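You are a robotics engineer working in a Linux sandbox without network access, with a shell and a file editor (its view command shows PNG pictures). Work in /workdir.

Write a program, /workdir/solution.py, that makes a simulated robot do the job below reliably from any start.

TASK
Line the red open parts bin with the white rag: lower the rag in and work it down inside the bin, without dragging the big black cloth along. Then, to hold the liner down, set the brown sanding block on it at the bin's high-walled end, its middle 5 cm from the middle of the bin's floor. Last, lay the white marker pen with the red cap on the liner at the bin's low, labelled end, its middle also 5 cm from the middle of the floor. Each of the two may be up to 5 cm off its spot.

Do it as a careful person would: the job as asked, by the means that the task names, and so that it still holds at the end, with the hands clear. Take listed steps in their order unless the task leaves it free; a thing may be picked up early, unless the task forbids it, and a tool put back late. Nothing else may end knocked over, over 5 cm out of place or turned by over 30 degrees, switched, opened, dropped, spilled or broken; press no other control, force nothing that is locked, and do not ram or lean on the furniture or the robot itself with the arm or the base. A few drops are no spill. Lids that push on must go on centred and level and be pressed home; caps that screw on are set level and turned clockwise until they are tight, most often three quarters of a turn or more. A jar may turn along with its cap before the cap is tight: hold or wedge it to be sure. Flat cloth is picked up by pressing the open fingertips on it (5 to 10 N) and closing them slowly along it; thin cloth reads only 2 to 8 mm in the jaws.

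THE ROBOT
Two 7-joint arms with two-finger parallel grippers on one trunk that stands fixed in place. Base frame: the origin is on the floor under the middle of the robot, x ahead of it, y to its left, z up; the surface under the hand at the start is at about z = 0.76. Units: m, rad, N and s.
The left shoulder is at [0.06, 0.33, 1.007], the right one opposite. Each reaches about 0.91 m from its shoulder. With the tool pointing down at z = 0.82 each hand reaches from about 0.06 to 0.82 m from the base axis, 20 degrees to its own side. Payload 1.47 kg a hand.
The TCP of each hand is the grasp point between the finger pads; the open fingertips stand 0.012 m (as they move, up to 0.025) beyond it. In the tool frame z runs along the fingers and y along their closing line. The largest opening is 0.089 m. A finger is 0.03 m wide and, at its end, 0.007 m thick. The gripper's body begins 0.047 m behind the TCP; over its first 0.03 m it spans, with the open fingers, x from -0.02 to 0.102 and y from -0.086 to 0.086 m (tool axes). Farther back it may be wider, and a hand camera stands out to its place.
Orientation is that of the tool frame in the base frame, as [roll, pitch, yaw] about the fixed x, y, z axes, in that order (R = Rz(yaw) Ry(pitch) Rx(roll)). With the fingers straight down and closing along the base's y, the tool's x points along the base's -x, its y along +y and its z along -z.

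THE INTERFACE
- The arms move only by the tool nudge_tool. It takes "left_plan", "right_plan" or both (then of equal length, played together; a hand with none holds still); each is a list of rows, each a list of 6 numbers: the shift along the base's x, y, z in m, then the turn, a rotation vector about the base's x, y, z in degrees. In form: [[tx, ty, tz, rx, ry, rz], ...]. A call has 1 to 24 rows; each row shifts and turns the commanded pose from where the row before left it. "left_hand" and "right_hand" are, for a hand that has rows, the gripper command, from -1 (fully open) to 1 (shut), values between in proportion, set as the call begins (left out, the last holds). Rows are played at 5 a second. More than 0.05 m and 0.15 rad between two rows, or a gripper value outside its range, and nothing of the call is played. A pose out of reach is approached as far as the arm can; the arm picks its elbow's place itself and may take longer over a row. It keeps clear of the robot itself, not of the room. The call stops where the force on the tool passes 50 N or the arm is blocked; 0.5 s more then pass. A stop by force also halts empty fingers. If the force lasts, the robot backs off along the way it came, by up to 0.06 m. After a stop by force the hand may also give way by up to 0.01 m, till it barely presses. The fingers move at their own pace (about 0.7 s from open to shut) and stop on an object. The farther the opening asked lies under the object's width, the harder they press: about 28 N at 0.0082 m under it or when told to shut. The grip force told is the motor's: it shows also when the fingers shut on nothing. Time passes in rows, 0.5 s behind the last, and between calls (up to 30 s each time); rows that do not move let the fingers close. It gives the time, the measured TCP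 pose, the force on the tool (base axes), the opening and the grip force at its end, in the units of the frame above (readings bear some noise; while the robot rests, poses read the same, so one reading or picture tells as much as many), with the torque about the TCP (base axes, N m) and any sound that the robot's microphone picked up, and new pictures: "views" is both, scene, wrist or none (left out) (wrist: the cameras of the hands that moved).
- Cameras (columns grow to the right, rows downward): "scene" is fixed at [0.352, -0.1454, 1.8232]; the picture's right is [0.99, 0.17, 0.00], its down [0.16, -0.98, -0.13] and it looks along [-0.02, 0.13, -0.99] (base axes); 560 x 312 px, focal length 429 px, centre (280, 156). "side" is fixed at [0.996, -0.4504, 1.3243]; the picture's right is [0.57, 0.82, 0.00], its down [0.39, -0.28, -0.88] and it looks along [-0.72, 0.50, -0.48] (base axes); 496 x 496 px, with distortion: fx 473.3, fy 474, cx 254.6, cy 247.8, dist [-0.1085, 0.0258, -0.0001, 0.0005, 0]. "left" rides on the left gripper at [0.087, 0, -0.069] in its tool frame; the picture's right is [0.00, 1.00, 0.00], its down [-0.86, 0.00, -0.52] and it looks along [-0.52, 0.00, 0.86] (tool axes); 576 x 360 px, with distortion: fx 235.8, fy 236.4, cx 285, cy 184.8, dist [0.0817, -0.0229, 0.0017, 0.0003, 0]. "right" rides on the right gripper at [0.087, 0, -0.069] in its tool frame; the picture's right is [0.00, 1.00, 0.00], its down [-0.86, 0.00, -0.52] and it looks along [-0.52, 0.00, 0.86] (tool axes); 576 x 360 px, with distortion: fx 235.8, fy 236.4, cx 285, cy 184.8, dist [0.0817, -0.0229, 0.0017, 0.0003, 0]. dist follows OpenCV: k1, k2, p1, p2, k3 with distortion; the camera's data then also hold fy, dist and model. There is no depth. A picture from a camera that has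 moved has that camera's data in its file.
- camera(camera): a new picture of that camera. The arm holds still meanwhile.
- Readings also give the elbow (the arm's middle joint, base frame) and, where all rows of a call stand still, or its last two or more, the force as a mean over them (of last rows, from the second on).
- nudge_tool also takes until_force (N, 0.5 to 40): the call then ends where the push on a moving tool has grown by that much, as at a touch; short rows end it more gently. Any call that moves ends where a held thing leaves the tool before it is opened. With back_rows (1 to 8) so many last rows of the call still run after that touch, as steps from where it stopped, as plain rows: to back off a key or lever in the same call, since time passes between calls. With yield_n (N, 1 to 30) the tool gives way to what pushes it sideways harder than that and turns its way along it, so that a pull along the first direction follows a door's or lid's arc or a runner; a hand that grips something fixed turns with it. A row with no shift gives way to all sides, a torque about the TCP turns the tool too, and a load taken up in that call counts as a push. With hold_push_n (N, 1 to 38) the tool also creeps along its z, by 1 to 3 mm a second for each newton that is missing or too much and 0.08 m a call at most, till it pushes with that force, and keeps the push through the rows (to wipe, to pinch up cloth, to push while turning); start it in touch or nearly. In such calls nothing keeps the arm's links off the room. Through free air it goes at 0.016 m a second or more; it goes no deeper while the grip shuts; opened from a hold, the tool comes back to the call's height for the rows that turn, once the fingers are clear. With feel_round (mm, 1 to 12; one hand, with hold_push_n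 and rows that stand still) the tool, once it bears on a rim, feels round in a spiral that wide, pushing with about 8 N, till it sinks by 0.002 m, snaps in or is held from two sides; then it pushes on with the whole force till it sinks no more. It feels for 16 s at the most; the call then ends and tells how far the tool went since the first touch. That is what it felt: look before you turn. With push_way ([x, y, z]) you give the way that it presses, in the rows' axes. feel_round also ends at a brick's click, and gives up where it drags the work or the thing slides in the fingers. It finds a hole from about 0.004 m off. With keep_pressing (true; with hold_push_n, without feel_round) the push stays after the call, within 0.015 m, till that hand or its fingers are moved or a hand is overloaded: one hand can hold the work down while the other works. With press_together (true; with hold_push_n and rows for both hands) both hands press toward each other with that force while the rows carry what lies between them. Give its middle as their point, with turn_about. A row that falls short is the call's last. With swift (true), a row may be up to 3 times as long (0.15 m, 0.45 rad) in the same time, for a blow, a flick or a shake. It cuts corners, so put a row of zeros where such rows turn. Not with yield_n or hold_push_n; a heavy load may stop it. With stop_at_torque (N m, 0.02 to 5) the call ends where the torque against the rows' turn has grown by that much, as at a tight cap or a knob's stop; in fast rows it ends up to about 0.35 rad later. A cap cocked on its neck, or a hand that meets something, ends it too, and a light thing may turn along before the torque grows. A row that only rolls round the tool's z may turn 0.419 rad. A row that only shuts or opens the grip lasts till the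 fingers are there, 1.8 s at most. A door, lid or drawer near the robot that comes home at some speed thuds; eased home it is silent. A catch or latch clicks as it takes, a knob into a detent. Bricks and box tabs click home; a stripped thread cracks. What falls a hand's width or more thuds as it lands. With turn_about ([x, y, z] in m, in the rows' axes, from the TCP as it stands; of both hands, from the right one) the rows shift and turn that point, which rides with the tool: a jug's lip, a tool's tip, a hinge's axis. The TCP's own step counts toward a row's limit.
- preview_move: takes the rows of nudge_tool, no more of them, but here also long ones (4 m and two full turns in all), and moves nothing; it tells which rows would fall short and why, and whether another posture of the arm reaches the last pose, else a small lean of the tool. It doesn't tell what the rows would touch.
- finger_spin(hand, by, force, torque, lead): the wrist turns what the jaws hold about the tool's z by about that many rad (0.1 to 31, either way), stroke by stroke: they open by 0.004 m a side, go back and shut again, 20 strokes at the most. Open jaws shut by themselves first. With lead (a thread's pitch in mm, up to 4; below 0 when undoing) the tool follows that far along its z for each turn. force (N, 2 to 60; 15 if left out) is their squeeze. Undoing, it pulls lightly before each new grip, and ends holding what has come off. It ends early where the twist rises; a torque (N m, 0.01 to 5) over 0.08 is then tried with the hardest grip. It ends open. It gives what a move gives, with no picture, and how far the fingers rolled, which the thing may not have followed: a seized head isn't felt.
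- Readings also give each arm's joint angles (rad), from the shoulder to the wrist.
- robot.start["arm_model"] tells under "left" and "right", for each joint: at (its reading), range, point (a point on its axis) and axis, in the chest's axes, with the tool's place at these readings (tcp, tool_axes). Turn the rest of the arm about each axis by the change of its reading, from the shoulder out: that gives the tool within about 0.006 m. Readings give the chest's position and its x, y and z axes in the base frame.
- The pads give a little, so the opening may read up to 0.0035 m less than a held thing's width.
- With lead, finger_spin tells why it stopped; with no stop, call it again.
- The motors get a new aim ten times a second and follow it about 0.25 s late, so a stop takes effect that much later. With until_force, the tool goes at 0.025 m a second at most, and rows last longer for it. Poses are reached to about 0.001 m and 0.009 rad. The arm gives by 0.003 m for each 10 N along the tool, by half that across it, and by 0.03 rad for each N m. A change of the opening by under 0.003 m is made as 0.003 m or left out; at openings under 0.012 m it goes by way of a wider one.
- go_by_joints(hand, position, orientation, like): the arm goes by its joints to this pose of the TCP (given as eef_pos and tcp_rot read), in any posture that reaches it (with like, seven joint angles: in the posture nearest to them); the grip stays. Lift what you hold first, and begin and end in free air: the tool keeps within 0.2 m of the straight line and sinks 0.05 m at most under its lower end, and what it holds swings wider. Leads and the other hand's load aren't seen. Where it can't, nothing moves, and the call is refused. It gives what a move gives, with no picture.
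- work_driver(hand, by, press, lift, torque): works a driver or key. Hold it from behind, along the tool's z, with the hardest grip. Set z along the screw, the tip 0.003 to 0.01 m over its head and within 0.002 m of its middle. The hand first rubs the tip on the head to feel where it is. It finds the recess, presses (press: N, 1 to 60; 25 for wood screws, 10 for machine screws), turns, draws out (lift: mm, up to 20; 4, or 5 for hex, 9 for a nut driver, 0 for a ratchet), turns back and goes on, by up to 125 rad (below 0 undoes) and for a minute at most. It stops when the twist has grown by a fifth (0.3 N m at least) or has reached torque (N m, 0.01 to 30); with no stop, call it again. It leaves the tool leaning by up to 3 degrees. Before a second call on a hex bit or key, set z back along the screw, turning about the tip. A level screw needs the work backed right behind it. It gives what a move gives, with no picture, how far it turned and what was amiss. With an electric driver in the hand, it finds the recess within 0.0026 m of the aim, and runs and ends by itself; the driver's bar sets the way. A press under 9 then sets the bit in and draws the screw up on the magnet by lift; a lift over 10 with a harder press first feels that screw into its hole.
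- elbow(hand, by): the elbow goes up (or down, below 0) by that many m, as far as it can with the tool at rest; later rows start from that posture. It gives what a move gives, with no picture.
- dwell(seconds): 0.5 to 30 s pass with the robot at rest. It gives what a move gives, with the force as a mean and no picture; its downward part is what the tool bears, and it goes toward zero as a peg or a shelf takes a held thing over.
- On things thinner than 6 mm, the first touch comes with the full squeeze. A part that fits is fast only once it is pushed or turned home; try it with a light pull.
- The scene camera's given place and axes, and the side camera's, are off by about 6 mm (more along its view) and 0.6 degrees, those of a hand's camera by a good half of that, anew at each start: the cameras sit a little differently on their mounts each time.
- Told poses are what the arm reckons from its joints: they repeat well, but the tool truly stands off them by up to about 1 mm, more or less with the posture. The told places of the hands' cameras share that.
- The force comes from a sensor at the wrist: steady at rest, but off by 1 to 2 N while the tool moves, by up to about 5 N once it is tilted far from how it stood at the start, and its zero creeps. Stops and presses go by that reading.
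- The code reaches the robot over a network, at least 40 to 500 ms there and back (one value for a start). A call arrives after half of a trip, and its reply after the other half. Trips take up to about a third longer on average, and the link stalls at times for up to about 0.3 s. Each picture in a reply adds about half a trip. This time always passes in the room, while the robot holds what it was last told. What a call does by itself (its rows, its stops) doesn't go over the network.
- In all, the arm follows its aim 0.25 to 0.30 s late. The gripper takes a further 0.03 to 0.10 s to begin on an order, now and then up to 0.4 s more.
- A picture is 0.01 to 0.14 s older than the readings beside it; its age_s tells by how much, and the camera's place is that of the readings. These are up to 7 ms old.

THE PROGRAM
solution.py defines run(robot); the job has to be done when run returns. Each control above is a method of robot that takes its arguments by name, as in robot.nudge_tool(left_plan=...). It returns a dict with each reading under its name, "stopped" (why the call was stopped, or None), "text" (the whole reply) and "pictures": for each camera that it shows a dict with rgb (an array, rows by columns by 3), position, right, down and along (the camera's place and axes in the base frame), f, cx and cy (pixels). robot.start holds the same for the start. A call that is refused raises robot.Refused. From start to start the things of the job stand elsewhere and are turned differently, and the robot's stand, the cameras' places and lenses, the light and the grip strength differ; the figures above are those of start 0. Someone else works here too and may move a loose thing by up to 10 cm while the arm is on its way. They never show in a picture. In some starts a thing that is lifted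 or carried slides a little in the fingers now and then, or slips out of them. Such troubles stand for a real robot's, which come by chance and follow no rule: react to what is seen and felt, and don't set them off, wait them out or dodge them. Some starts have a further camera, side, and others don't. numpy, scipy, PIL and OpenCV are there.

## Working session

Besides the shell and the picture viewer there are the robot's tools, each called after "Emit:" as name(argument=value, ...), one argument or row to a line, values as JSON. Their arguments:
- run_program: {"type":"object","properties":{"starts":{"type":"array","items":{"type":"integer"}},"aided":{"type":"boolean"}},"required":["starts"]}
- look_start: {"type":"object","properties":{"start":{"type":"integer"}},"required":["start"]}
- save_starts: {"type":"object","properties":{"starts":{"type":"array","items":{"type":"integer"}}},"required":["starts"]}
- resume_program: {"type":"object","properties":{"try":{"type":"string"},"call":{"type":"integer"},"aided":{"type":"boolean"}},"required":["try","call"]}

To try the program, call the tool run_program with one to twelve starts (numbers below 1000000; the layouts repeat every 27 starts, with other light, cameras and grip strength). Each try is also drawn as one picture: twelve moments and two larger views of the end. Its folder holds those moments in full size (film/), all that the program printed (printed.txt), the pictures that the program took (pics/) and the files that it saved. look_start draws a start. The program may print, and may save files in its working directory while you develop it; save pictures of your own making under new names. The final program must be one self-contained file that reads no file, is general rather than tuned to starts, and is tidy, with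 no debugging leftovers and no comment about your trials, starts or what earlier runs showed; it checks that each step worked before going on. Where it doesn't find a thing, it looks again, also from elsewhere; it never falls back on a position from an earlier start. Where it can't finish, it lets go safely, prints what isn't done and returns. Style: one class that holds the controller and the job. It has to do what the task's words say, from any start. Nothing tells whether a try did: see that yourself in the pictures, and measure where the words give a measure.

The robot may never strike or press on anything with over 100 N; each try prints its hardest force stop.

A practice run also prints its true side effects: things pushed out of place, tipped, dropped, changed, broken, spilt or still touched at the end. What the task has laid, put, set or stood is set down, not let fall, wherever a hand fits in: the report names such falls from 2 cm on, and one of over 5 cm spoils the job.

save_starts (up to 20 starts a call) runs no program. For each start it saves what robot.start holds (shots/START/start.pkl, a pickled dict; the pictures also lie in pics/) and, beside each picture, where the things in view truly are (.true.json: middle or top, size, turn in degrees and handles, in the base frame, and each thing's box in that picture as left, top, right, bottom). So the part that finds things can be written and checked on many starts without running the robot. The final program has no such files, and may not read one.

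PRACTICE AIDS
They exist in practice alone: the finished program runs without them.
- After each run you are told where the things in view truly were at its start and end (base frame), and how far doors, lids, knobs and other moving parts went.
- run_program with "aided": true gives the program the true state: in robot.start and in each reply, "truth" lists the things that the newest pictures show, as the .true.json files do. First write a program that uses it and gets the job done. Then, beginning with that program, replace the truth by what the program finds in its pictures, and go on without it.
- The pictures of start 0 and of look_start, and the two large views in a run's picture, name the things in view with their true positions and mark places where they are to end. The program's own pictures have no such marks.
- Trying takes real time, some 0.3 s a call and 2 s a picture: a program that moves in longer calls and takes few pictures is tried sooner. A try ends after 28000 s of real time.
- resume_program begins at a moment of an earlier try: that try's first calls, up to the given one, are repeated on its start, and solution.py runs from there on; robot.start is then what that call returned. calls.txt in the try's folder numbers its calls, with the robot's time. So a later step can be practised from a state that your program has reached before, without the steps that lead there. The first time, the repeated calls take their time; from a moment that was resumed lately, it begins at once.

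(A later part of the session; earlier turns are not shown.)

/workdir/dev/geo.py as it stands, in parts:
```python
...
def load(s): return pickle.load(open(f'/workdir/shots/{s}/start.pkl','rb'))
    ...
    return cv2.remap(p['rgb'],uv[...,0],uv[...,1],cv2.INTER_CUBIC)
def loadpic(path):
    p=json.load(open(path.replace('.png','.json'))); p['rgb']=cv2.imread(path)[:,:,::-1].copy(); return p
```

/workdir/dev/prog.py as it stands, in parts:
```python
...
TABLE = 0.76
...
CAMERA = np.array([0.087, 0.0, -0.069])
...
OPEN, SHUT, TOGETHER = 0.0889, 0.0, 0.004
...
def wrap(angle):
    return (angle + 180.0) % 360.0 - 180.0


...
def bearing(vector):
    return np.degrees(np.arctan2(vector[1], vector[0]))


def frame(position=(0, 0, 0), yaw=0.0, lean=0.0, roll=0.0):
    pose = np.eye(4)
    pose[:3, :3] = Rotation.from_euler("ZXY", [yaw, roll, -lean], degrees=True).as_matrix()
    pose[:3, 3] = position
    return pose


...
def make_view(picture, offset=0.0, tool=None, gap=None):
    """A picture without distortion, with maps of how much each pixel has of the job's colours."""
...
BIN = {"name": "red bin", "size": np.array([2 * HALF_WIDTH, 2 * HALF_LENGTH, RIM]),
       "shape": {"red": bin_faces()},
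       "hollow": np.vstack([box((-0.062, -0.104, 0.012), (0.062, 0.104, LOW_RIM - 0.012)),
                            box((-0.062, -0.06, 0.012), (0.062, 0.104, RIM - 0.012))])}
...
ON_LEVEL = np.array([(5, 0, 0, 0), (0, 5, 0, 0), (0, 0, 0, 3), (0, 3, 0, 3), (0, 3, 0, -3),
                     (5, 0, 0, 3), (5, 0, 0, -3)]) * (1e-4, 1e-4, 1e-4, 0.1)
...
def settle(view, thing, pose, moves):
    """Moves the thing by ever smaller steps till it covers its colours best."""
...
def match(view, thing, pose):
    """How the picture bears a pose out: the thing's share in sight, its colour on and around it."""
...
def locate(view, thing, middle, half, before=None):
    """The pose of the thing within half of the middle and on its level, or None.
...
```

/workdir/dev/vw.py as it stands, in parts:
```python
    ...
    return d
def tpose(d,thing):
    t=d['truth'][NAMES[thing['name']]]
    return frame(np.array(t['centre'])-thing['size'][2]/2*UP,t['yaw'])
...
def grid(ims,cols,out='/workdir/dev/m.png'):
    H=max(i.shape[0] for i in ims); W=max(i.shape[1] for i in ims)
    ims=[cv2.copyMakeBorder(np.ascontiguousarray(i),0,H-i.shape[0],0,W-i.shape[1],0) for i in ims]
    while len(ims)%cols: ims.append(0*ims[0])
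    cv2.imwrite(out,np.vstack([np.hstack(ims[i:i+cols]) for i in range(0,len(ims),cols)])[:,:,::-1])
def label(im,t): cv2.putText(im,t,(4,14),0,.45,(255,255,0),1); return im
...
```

Emit:
run_program(
  starts=[100,101,102,103,104,105],
)

```text
start 100: the program ran to its end; ended at 275 s after 135 calls; force stops 0; side effects: none; picture: runs/022_start100/film.png
truly, at the start (base frame, m): white rag middle [0.728, -0.085, 0.771], its own corners [[0.571, -0.084, 0.762], [0.65, -0.143, 0.761], [0.902, -0.166, 0.761], [0.785, 0.019, 0.761]], 90% lying open; red parts bin middle [0.363, -0.071, 0.822], turned -111.0 degrees; sanding block middle [0.658, -0.256, 0.775], turned 130.0 degrees; reject bin top [0.363, -0.071, 0.764], turned -111.0 degrees; marker pen middle [0.356, 0.193, 0.769], turned 68.0 degrees
truly, at the end (base frame, m): white rag middle [0.397, -0.087, 0.783], its own corners [[0.425, -0.101, 0.843], [0.443, -0.163, 0.803], [0.247, -0.091, 0.803], [0.4, -0.011, 0.771]], 61% lying open; red parts bin middle [0.363, -0.071, 0.823], turned -111.0 degrees; sanding block middle [0.403, -0.084, 0.784], turned -153.0 degrees; reject bin top [0.363, -0.071, 0.764], turned -111.0 degrees; marker pen middle [0.32, -0.047, 0.776], turned 22.0 degrees; sander lever middle [0.63, -0.471, 0.867], turned to -11.0 degrees (shut -11.0, open 1.0); air sander middle [0.63, -0.484, 0.818], turned -90.0 degrees
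truly, parts that move: sander lever turns from -11 (shut) to 1 (open) degrees: -11 at the start, -11 to -11 on the way, -11 at the end; sander pad turns from 0 (shut) to 360 (open) degrees: -0 at the start, -0 to -0 on the way, -0 at the end; blow gun trigger turns from 0 (shut) to 15 (open) degrees: -0 at the start, -0 to -0 on the way, -0 at the end
The sanding block is set down on its spot.
The marker pen is set down on its spot.

start 101: the program ran to its end; ended at 185 s after 107 calls; force stops 0; side effects: none; picture: runs/022_start101/film.png
truly, at the start (base frame, m): white rag middle [0.728, 0.015, 0.771], its own corners [[0.571, 0.016, 0.762], [0.65, -0.043, 0.761], [0.902, -0.066, 0.761], [0.785, 0.119, 0.761]], 90% lying open; red parts bin middle [0.384, 0.134, 0.822], turned -161.0 degrees; sanding block middle [0.547, -0.207, 0.775], turned 146.0 degrees; reject bin top [0.384, 0.134, 0.764], turned -161.0 degrees; marker pen middle [0.427, 0.371, 0.769], turned -148.0 degrees
truly, at the end (base frame, m): white rag middle [0.405, 0.092, 0.793], its own corners [[0.404, 0.061, 0.862], [0.365, 0.021, 0.814], [0.294, 0.221, 0.785], [0.432, 0.136, 0.822]], 60% lying open; red parts bin middle [0.384, 0.134, 0.823], turned -161.0 degrees; sanding block middle [0.547, -0.206, 0.775], turned 146.0 degrees; reject bin top [0.384, 0.134, 0.764], turned -161.0 degrees; marker pen middle [0.427, 0.371, 0.769], turned -148.0 degrees; sander lever middle [0.63, -0.371, 0.867], turned to -11.0 degrees (shut -11.0, open 1.0)
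truly, parts that move: sander lever turns from -11 (shut) to 1 (open) degrees: -11 at the start, -11 to -11 on the way, -11 at the end; sander pad turns from 0 (shut) to 360 (open) degrees: -0 at the start, -0 to -0 on the way, -0 at the end; blow gun trigger turns from 0 (shut) to 15 (open) degrees: -0 at the start, -0 to -0 on the way, -0 at the end
Stopped, as the sanding block doesn't go down into the bin. Not done: setting the block on the liner, laying the pen on the liner.

start 102: the program ran to its end; ended at 227 s after 121 calls; force stops 0; side effects: none; picture: runs/022_start102/film.png
truly, at the start (base frame, m): white rag middle [0.728, -0.035, 0.771], its own corners [[0.571, -0.034, 0.762], [0.65, -0.093, 0.761], [0.902, -0.116, 0.761], [0.785, 0.069, 0.761]], 90% lying open; red parts bin middle [0.348, -0.014, 0.822], turned -31.0 degrees; sanding block middle [0.636, -0.25, 0.775], turned 160.0 degrees; reject bin top [0.348, -0.014, 0.764], turned -31.0 degrees; marker pen middle [0.327, 0.233, 0.769], turned 77.0 degrees
truly, at the end (base frame, m): white rag middle [0.363, 0.024, 0.784], its own corners [[0.372, 0.048, 0.838], [0.446, 0.042, 0.792], [0.331, -0.135, 0.805], [0.311, 0.015, 0.821]], 63% lying open; red parts bin middle [0.348, -0.014, 0.823], turned -31.0 degrees; sanding block middle [0.373, 0.02, 0.783], turned -168.0 degrees; reject bin top [0.348, -0.014, 0.764], turned -31.0 degrees; marker pen middle [0.331, -0.065, 0.775], turned 12.0 degrees; sander lever middle [0.63, -0.421, 0.867], turned to -11.0 degrees (shut -11.0, open 1.0)
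truly, parts that move: sander lever turns from -11 (shut) to 1 (open) degrees: -11 at the start, -11 to -11 on the way, -11 at the end; sander pad turns from 0 (shut) to 360 (open) degrees: -0 at the start, -0 to -0 on the way, -0 at the end; blow gun trigger turns from 0 (shut) to 15 (open) degrees: -0 at the start, -0 to -0 on the way, -0 at the end
The sanding block is set down on its spot.
The marker pen is set down on its spot.

start 103: the program ran to its end; ended at 201 s after 105 calls; force stops 0; side effects: none; picture: runs/022_start103/film.png
truly, at the start (base frame, m): white rag middle [0.728, -0.085, 0.771], its own corners [[0.571, -0.084, 0.762], [0.65, -0.143, 0.761], [0.902, -0.166, 0.761], [0.785, 0.019, 0.761]], 90% lying open; red parts bin middle [0.34, -0.042, 0.822], turned -17.0 degrees; sanding block middle [0.393, -0.384, 0.775], turned 67.0 degrees; reject bin top [0.34, -0.042, 0.764], turned -17.0 degrees; marker pen middle [0.288, 0.169, 0.769], turned -9.0 degrees
truly, at the end (base frame, m): white rag middle [0.347, -0.004, 0.792], its own corners [[0.353, 0.039, 0.872], [0.418, 0.052, 0.807], [0.374, -0.168, 0.812], [0.294, -0.037, 0.821]], 59% lying open; red parts bin middle [0.34, -0.042, 0.823], turned -17.0 degrees; sanding block middle [0.393, -0.384, 0.775], turned 66.0 degrees; reject bin top [0.34, -0.042, 0.764], turned -17.0 degrees; marker pen middle [0.288, 0.169, 0.769], turned -9.0 degrees; sander lever middle [0.63, -0.471, 0.867], turned to -11.0 degrees (shut -11.0, open 1.0); air sander middle [0.63, -0.484, 0.818], turned -90.0 degrees
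truly, parts that move: sander lever turns from -11 (shut) to 1 (open) degrees: -11 at the start, -11 to -11 on the way, -11 at the end; sander pad turns from 0 (shut) to 360 (open) degrees: -0 at the start, -0 to -0 on the way, -0 at the end
Stopped, as the sanding block doesn't go down into the bin. Not done: setting the block on the liner, laying the pen on the liner.

start 104: the program ran to its end; ended at 337 s after 165 calls; force stops 0; side effects: none; picture: runs/022_start104/film.png
truly, at the start (base frame, m): white rag middle [0.778, -0.035, 0.771], its own corners [[0.621, -0.034, 0.762], [0.7, -0.093, 0.761], [0.952, -0.116, 0.761], [0.835, 0.069, 0.761]], 90% lying open; red parts bin middle [0.41, -0.006, 0.822], turned -101.0 degrees; sanding block middle [0.503, -0.198, 0.775], turned 12.0 degrees; reject bin top [0.41, -0.006, 0.764], turned -101.0 degrees; marker pen middle [0.359, 0.191, 0.769], turned 100.0 degrees
truly, at the end (base frame, m): white rag middle [0.42, -0.012, 0.776], its own corners [[0.488, 0.05, 0.803], [0.5, -0.008, 0.764], [0.416, 0.058, 0.764], [0.33, -0.048, 0.818]], 44% lying open; red parts bin middle [0.41, -0.006, 0.823], turned -101.0 degrees; sanding block middle [0.455, -0.009, 0.785], turned 37.0 degrees; reject bin top [0.41, -0.006, 0.764], turned -101.0 degrees; marker pen middle [0.363, 0.015, 0.778], turned 30.0 degrees
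truly, parts that move: sander lever turns from -11 (shut) to 1 (open) degrees: -11 at the start, -11 to -11 on the way, -11 at the end; sander pad turns from 0 (shut) to 360 (open) degrees: -0 at the start, -0 to -0 on the way, -0 at the end
The sanding block is set down on its spot.
The marker pen is set down on its spot.

start 105: the program ran to its end; ended at 246 s after 122 calls; force stops 0; side effects: none; picture: runs/022_start105/film.png
truly, at the start (base frame, m): white rag middle [0.678, -0.035, 0.771], its own corners [[0.521, -0.034, 0.762], [0.6, -0.093, 0.761], [0.852, -0.116, 0.761], [0.735, 0.069, 0.761]], 90% lying open; red parts bin middle [0.341, 0.095, 0.822], turned 48.0 degrees; sanding block middle [0.515, -0.211, 0.775], turned 179.0 degrees; reject bin top [0.341, 0.095, 0.764], turned 48.0 degrees; marker pen middle [0.233, 0.316, 0.769], turned 81.0 degrees; sanded steel tube middle [0.629, 0.337, 0.778], turned -13.0 degrees; sanded steel tube middle [0.64, 0.348, 0.778], turned -13.0 degrees; sanded steel tube middle [0.62, 0.45, 0.798], turned -14.0 degrees; sanded steel tube middle [0.638, 0.362, 0.778], turned -13.0 degrees; sanded steel tube middle [0.645, 0.38, 0.788], turned -13.0 degrees; sanded steel tube middle [0.634, 0.329, 0.767], turned -13.0 degrees; sanded steel tube middle [0.64, 0.375, 0.777], turned -13.0 degrees
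truly, at the end (base frame, m): white rag middle [0.317, 0.12, 0.79], its own corners [[0.286, 0.163, 0.861], [0.297, 0.208, 0.803], [0.469, 0.074, 0.819], [0.291, 0.047, 0.77]], 58% lying open; red parts bin middle [0.341, 0.095, 0.823], turned 48.0 degrees; sanding block middle [0.515, -0.211, 0.775], turned 179.0 degrees; reject bin top [0.341, 0.095, 0.764], turned 48.0 degrees; marker pen middle [0.233, 0.316, 0.769], turned 81.0 degrees; sander lever middle [0.58, -0.421, 0.867], turned to -11.0 degrees (shut -11.0, open 1.0); air sander middle [0.58, -0.434, 0.818], turned -90.0 degrees; sanded steel tube middle [0.62, 0.45, 0.798], turned -14.0 degrees
truly, parts that move: sander lever turns from -11 (shut) to 1 (open) degrees: -11 at the start, -11 to -11 on the way, -11 at the end; sander pad turns from 0 (shut) to 360 (open) degrees: -0 at the start, -0 to -0 on the way, -0 at the end; blow gun trigger turns from 0 (shut) to 15 (open) degrees: -0 at the start, -0 to -0 on the way, -0 at the end
Stopped, as the sanding block doesn't go down into the bin. Not done: setting the block on the liner, laying the pen on the liner.
```

View /workdir/runs/022_start101/film.png

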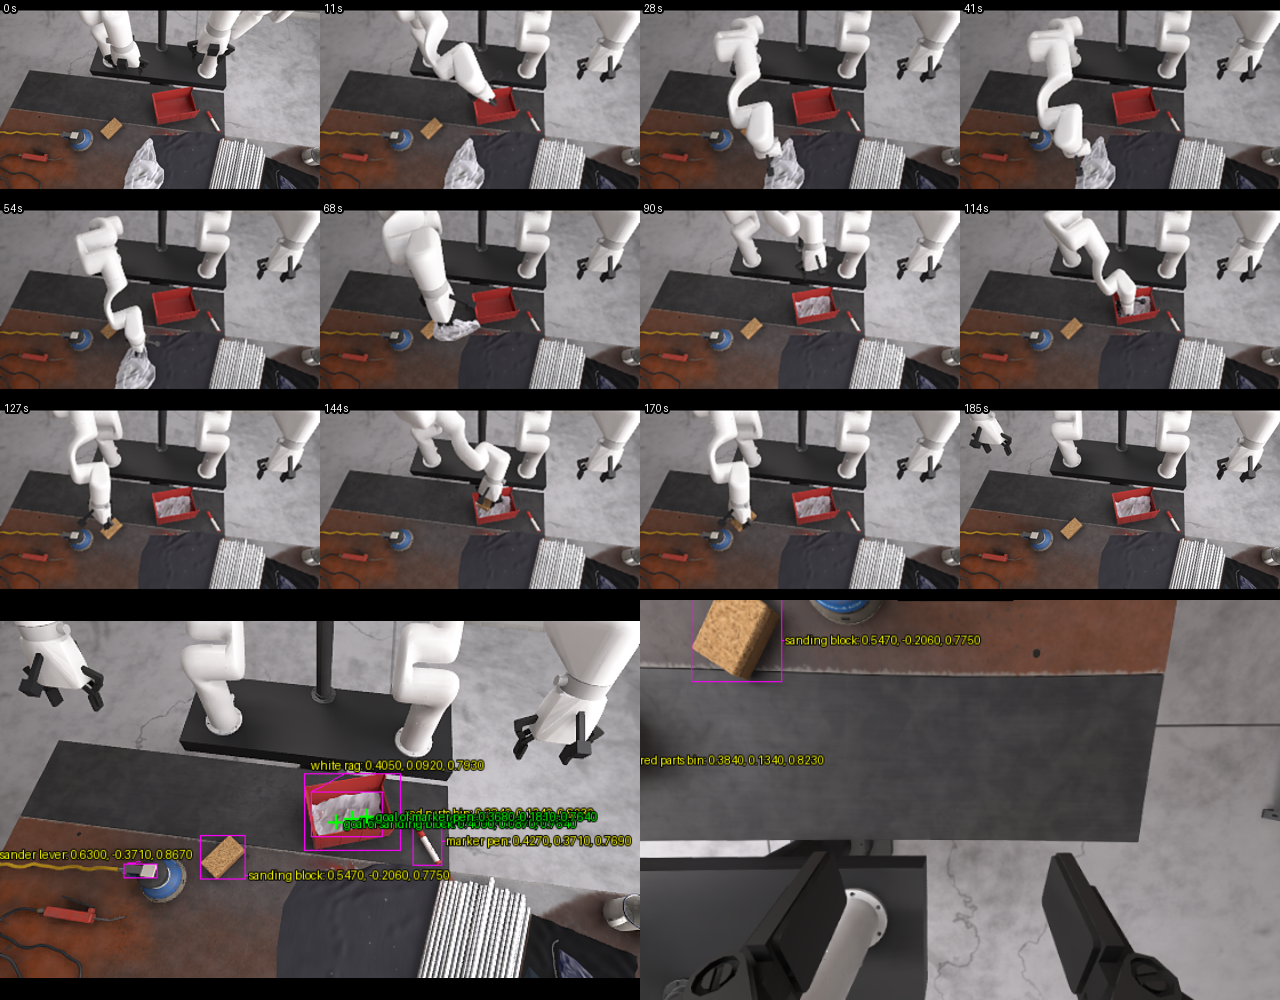

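```bash
cd /workdir; cut -c1-260 runs/022_start101/calls.txt | tail -62; ls runs/022_start101/pics | tail -40
```

```text
46 88.0 s preview_move
47 89.6 s nudge_tool
48 89.8 s camera
49 90.6 s preview_move
50 94.5 s nudge_tool
51 102.0 s nudge_tool
52 104.4 s nudge_tool
53 104.7 s preview_move
54 106.3 s nudge_tool
55 113.8 s nudge_tool
56 116.2 s nudge_tool
57 116.4 s preview_move
58 118.0 s nudge_tool
59 118.2 s camera
60 118.8 s camera
61 119.3 s camera
62 119.8 s preview_move
63 122.6 s nudge_tool
64 122.8 s camera
65 123.3 s preview_move
66 127.1 s nudge_tool
67 127.2 s camera
68 128.4 s nudge_tool
69 135.7 s nudge_tool
70 137.2 s nudge_tool
71 137.3 s camera
72 140.1 s nudge_tool
73 140.6 s preview_move
74 143.9 s nudge_tool
75 144.0 s camera
76 145.4 s preview_move
77 146.4 s nudge_tool
78 146.6 s camera
79 147.9 s preview_move
80 148.9 s nudge_tool
81 149.1 s camera
82 150.4 s preview_move
83 151.4 s nudge_tool
84 151.6 s camera
85 153.0 s preview_move
86 154.1 s nudge_tool
87 154.2 s camera
88 155.2 s preview_move
89 156.4 s nudge_tool
90 156.5 s camera
91 157.7 s preview_move
92 158.7 s nudge_tool
93 158.8 s camera
94 159.9 s preview_move
95 160.9 s nudge_tool
96 161.1 s camera
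97 162.1 s preview_move
98 163.1 s nudge_tool
99 163.2 s camera
100 164.3 s preview_move
101 165.4 s nudge_tool
102 165.5 s camera
103 169.7 s nudge_tool
104 177.4 s nudge_tool
105 178.7 s nudge_tool
106 181.3 s nudge_tool
107 184.8 s nudge_tool
024_right.json
024_right.png
035_right.json
035_right.png
050_right.json
050_right.png
060_right.json
060_right.png
074_right.json
074_right.png
075_right.json
075_right.png
076_scene.json
076_scene.png
079_right.json
079_right.png
083_right.json
083_right.png
088_right.json
088_right.png
093_right.json
093_right.png
096_right.json
096_right.png
099_right.json
099_right.png
102_right.json
102_right.png
106_right.json
106_right.png
109_right.json
109_right.png
112_right.json
112_right.png
116_right.json
116_right.png
119_right.json
119_right.png
122_right.json
122_right.png
```

```bash
cd /workdir; ls runs/022_start103/pics | tr '\n' ' '; echo; ls runs/022_start105/pics | tr '\n' ' '; python3 - <<'E'
import sys; sys.path.insert(0,'dev')
from vw import *
import glob
ims=[]
for s in (101,103,105):
    fs=sorted(glob.glob(f'runs/022_start{s}/pics/*_right.png'))
    for f in (fs[-15],fs[-10],fs[-1]):
        ims.append(label(cv2.imread(f)[:,:,::-1].copy(),f[5:]))
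grid(ims,3)
E
```

```text
000_left.json 000_left.png 000_right.json 000_right.png 000_scene.json 000_scene.png 000_side.json 000_side.png 004_right.json 004_right.png 007_right.json 007_right.png 011_right.json 011_right.png 016_right.json 016_right.png 017_right.json 017_right.png 018_right.json 018_right.png 019_scene.json 019_scene.png 022_right.json 022_right.png 033_right.json 033_right.png 049_right.json 049_right.png 060_right.json 060_right.png 074_right.json 074_right.png 075_right.json 075_right.png 076_scene.json 076_scene.png 079_right.json 079_right.png 083_right.json 083_right.png 088_right.json 088_right.png 093_right.json 093_right.png 096_right.json 096_right.png 099_right.json 099_right.png 103_right.json 103_right.png 106_right.json 106_right.png 109_right.json 109_right.png 113_right.json 113_right.png 116_right.json 116_right.png 119_right.json 119_right.png 123_right.json 123_right.png 
000_left.json 000_left.png 000_right.json 000_right.png 000_scene.json 000_scene.png 000_side.json 000_side.png 004_right.json 004_right.png 008_right.json 008_right.png 011_right.json 011_right.png 017_right.json 017_right.png 018_right.json 018_right.png 019_right.json 019_right.png 020_scene.json 020_scene.png 021_side.json 021_side.png 024_right.json 024_right.png 030_right.json 030_right.png 034_right.json 034_right.png 044_right.json 044_right.png 060_right.json 060_right.png 071_right.json 071_right.png 081_right.json 081_right.png 094_right.json 094_right.png 095_right.json 095_right.png 096_scene.json 096_scene.png 099_right.json 099_right.png 103_right.json 103_right.png 108_right.json 108_right.png 113_right.json 113_right.png 116_right.json 116_right.png 119_right.json 119_right.png 122_right.json 122_right.png 126_right.json 126_right.png 129_right.json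 129_right.png 132_right.json 132_right.png 136_right.json 136_right.png 139_right.json 139_right.png 142_right.json 142_right.png 
```

View /workdir/dev/m.png

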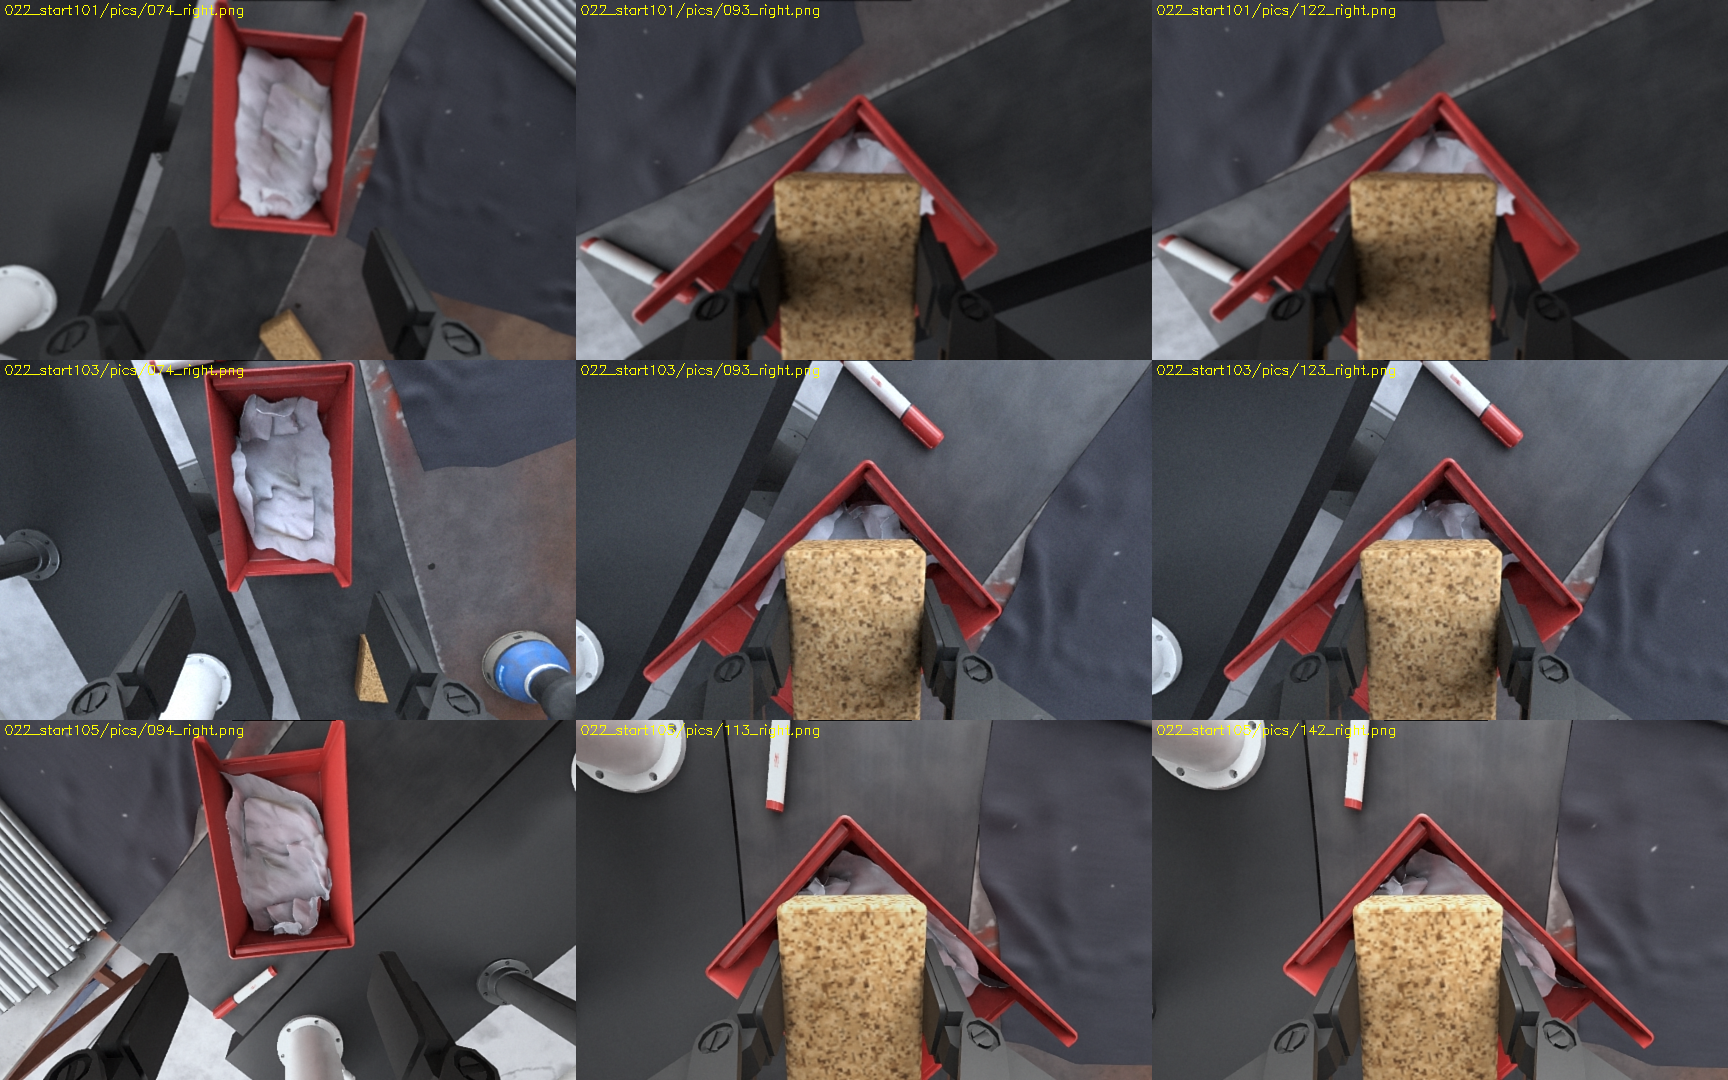

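```bash
cd /workdir; cat runs/022_start101/pics/093_right.json; cat >> dev/vw.py <<'E'
E
python3 - <<'E'
import re
s=open('/workdir/dev/vw.py').read()
if 'def loadp' not in s:
    s=s.replace("def tpose(",'''def loadp(f,gap=OPEN):
    """view from a run's pics/NNN_cam.png"""
    import json
    p=json.load(open(f[:-4]+'.json')); p['rgb']=cv2.imread(f)[:,:,::-1].copy()
    if f.endswith(('scene.png','side.png')): return make_view(p),None
    A=np.array([p['right'],p['down'],p['along']]).T
    M=np.array([[0,1,0],[-.857,0,-.515],[-.515,0,.857]]).T
    T=np.eye(4); T[:3,:3]=Rotation.from_matrix(A@M.T).as_matrix(); T[:3,3]=p['position']-T[:3,:3]@CAMERA
    return make_view(p,0.0,T,gap),T
def tpose(''')
    open('/workdir/dev/vw.py','w').write(s)
E
python3 - <<'E'
import sys; sys.path.insert(0,'/workdir/dev')
from vw import *
for s,f,b in ((101,93,(.384,.134,-161)),(103,93,(.34,-.042,-17)),(105,113,(.341,.095,48))):
    v,T=loadp(f'runs/022_start{s}/pics/{f:03d}_right.png',.062)
    P=frame((b[0],b[1],TABLE),b[2]); Q=settle(v,BIN,P,ON_LEVEL)
    print(s,np.round((Q-P)[:3,3]*1000,1),wrap(bearing(Q[:3,0])-b[2]),match(v,BIN,Q),locate(v,BIN,P[:3,3],.25,P) is None)
E
```

```text
{"position": [0.4678, 0.0626, 1.0441], "right": [-0.4158, -0.9094, 0.0012], "down": [-0.8916, 0.4079, 0.1966], "along": [-0.1793, 0.0806, -0.9805], "f": 235.8, "cx": 285.0, "cy": 184.8, "fy": 236.4, "dist": [0.0817, -0.0229, 0.0017, 0.0003, 0], "model": "radial", "age_s": 0.024}101 [1.7 3.2 0. ] 0.29999999999998295 (np.float32(0.867125), np.float32(0.6818183), np.float32(0.07695494)) True
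103 [ 0.1 -3.8  0. ] 0.8999999999999773 (np.float32(0.82847136), np.float32(0.67483383), np.float32(0.0447747)) True
105 [-3.7 -0.7  0. ] 0.0 (np.float32(0.740237), np.float32(0.7105469), np.float32(0.03438915)) False
```

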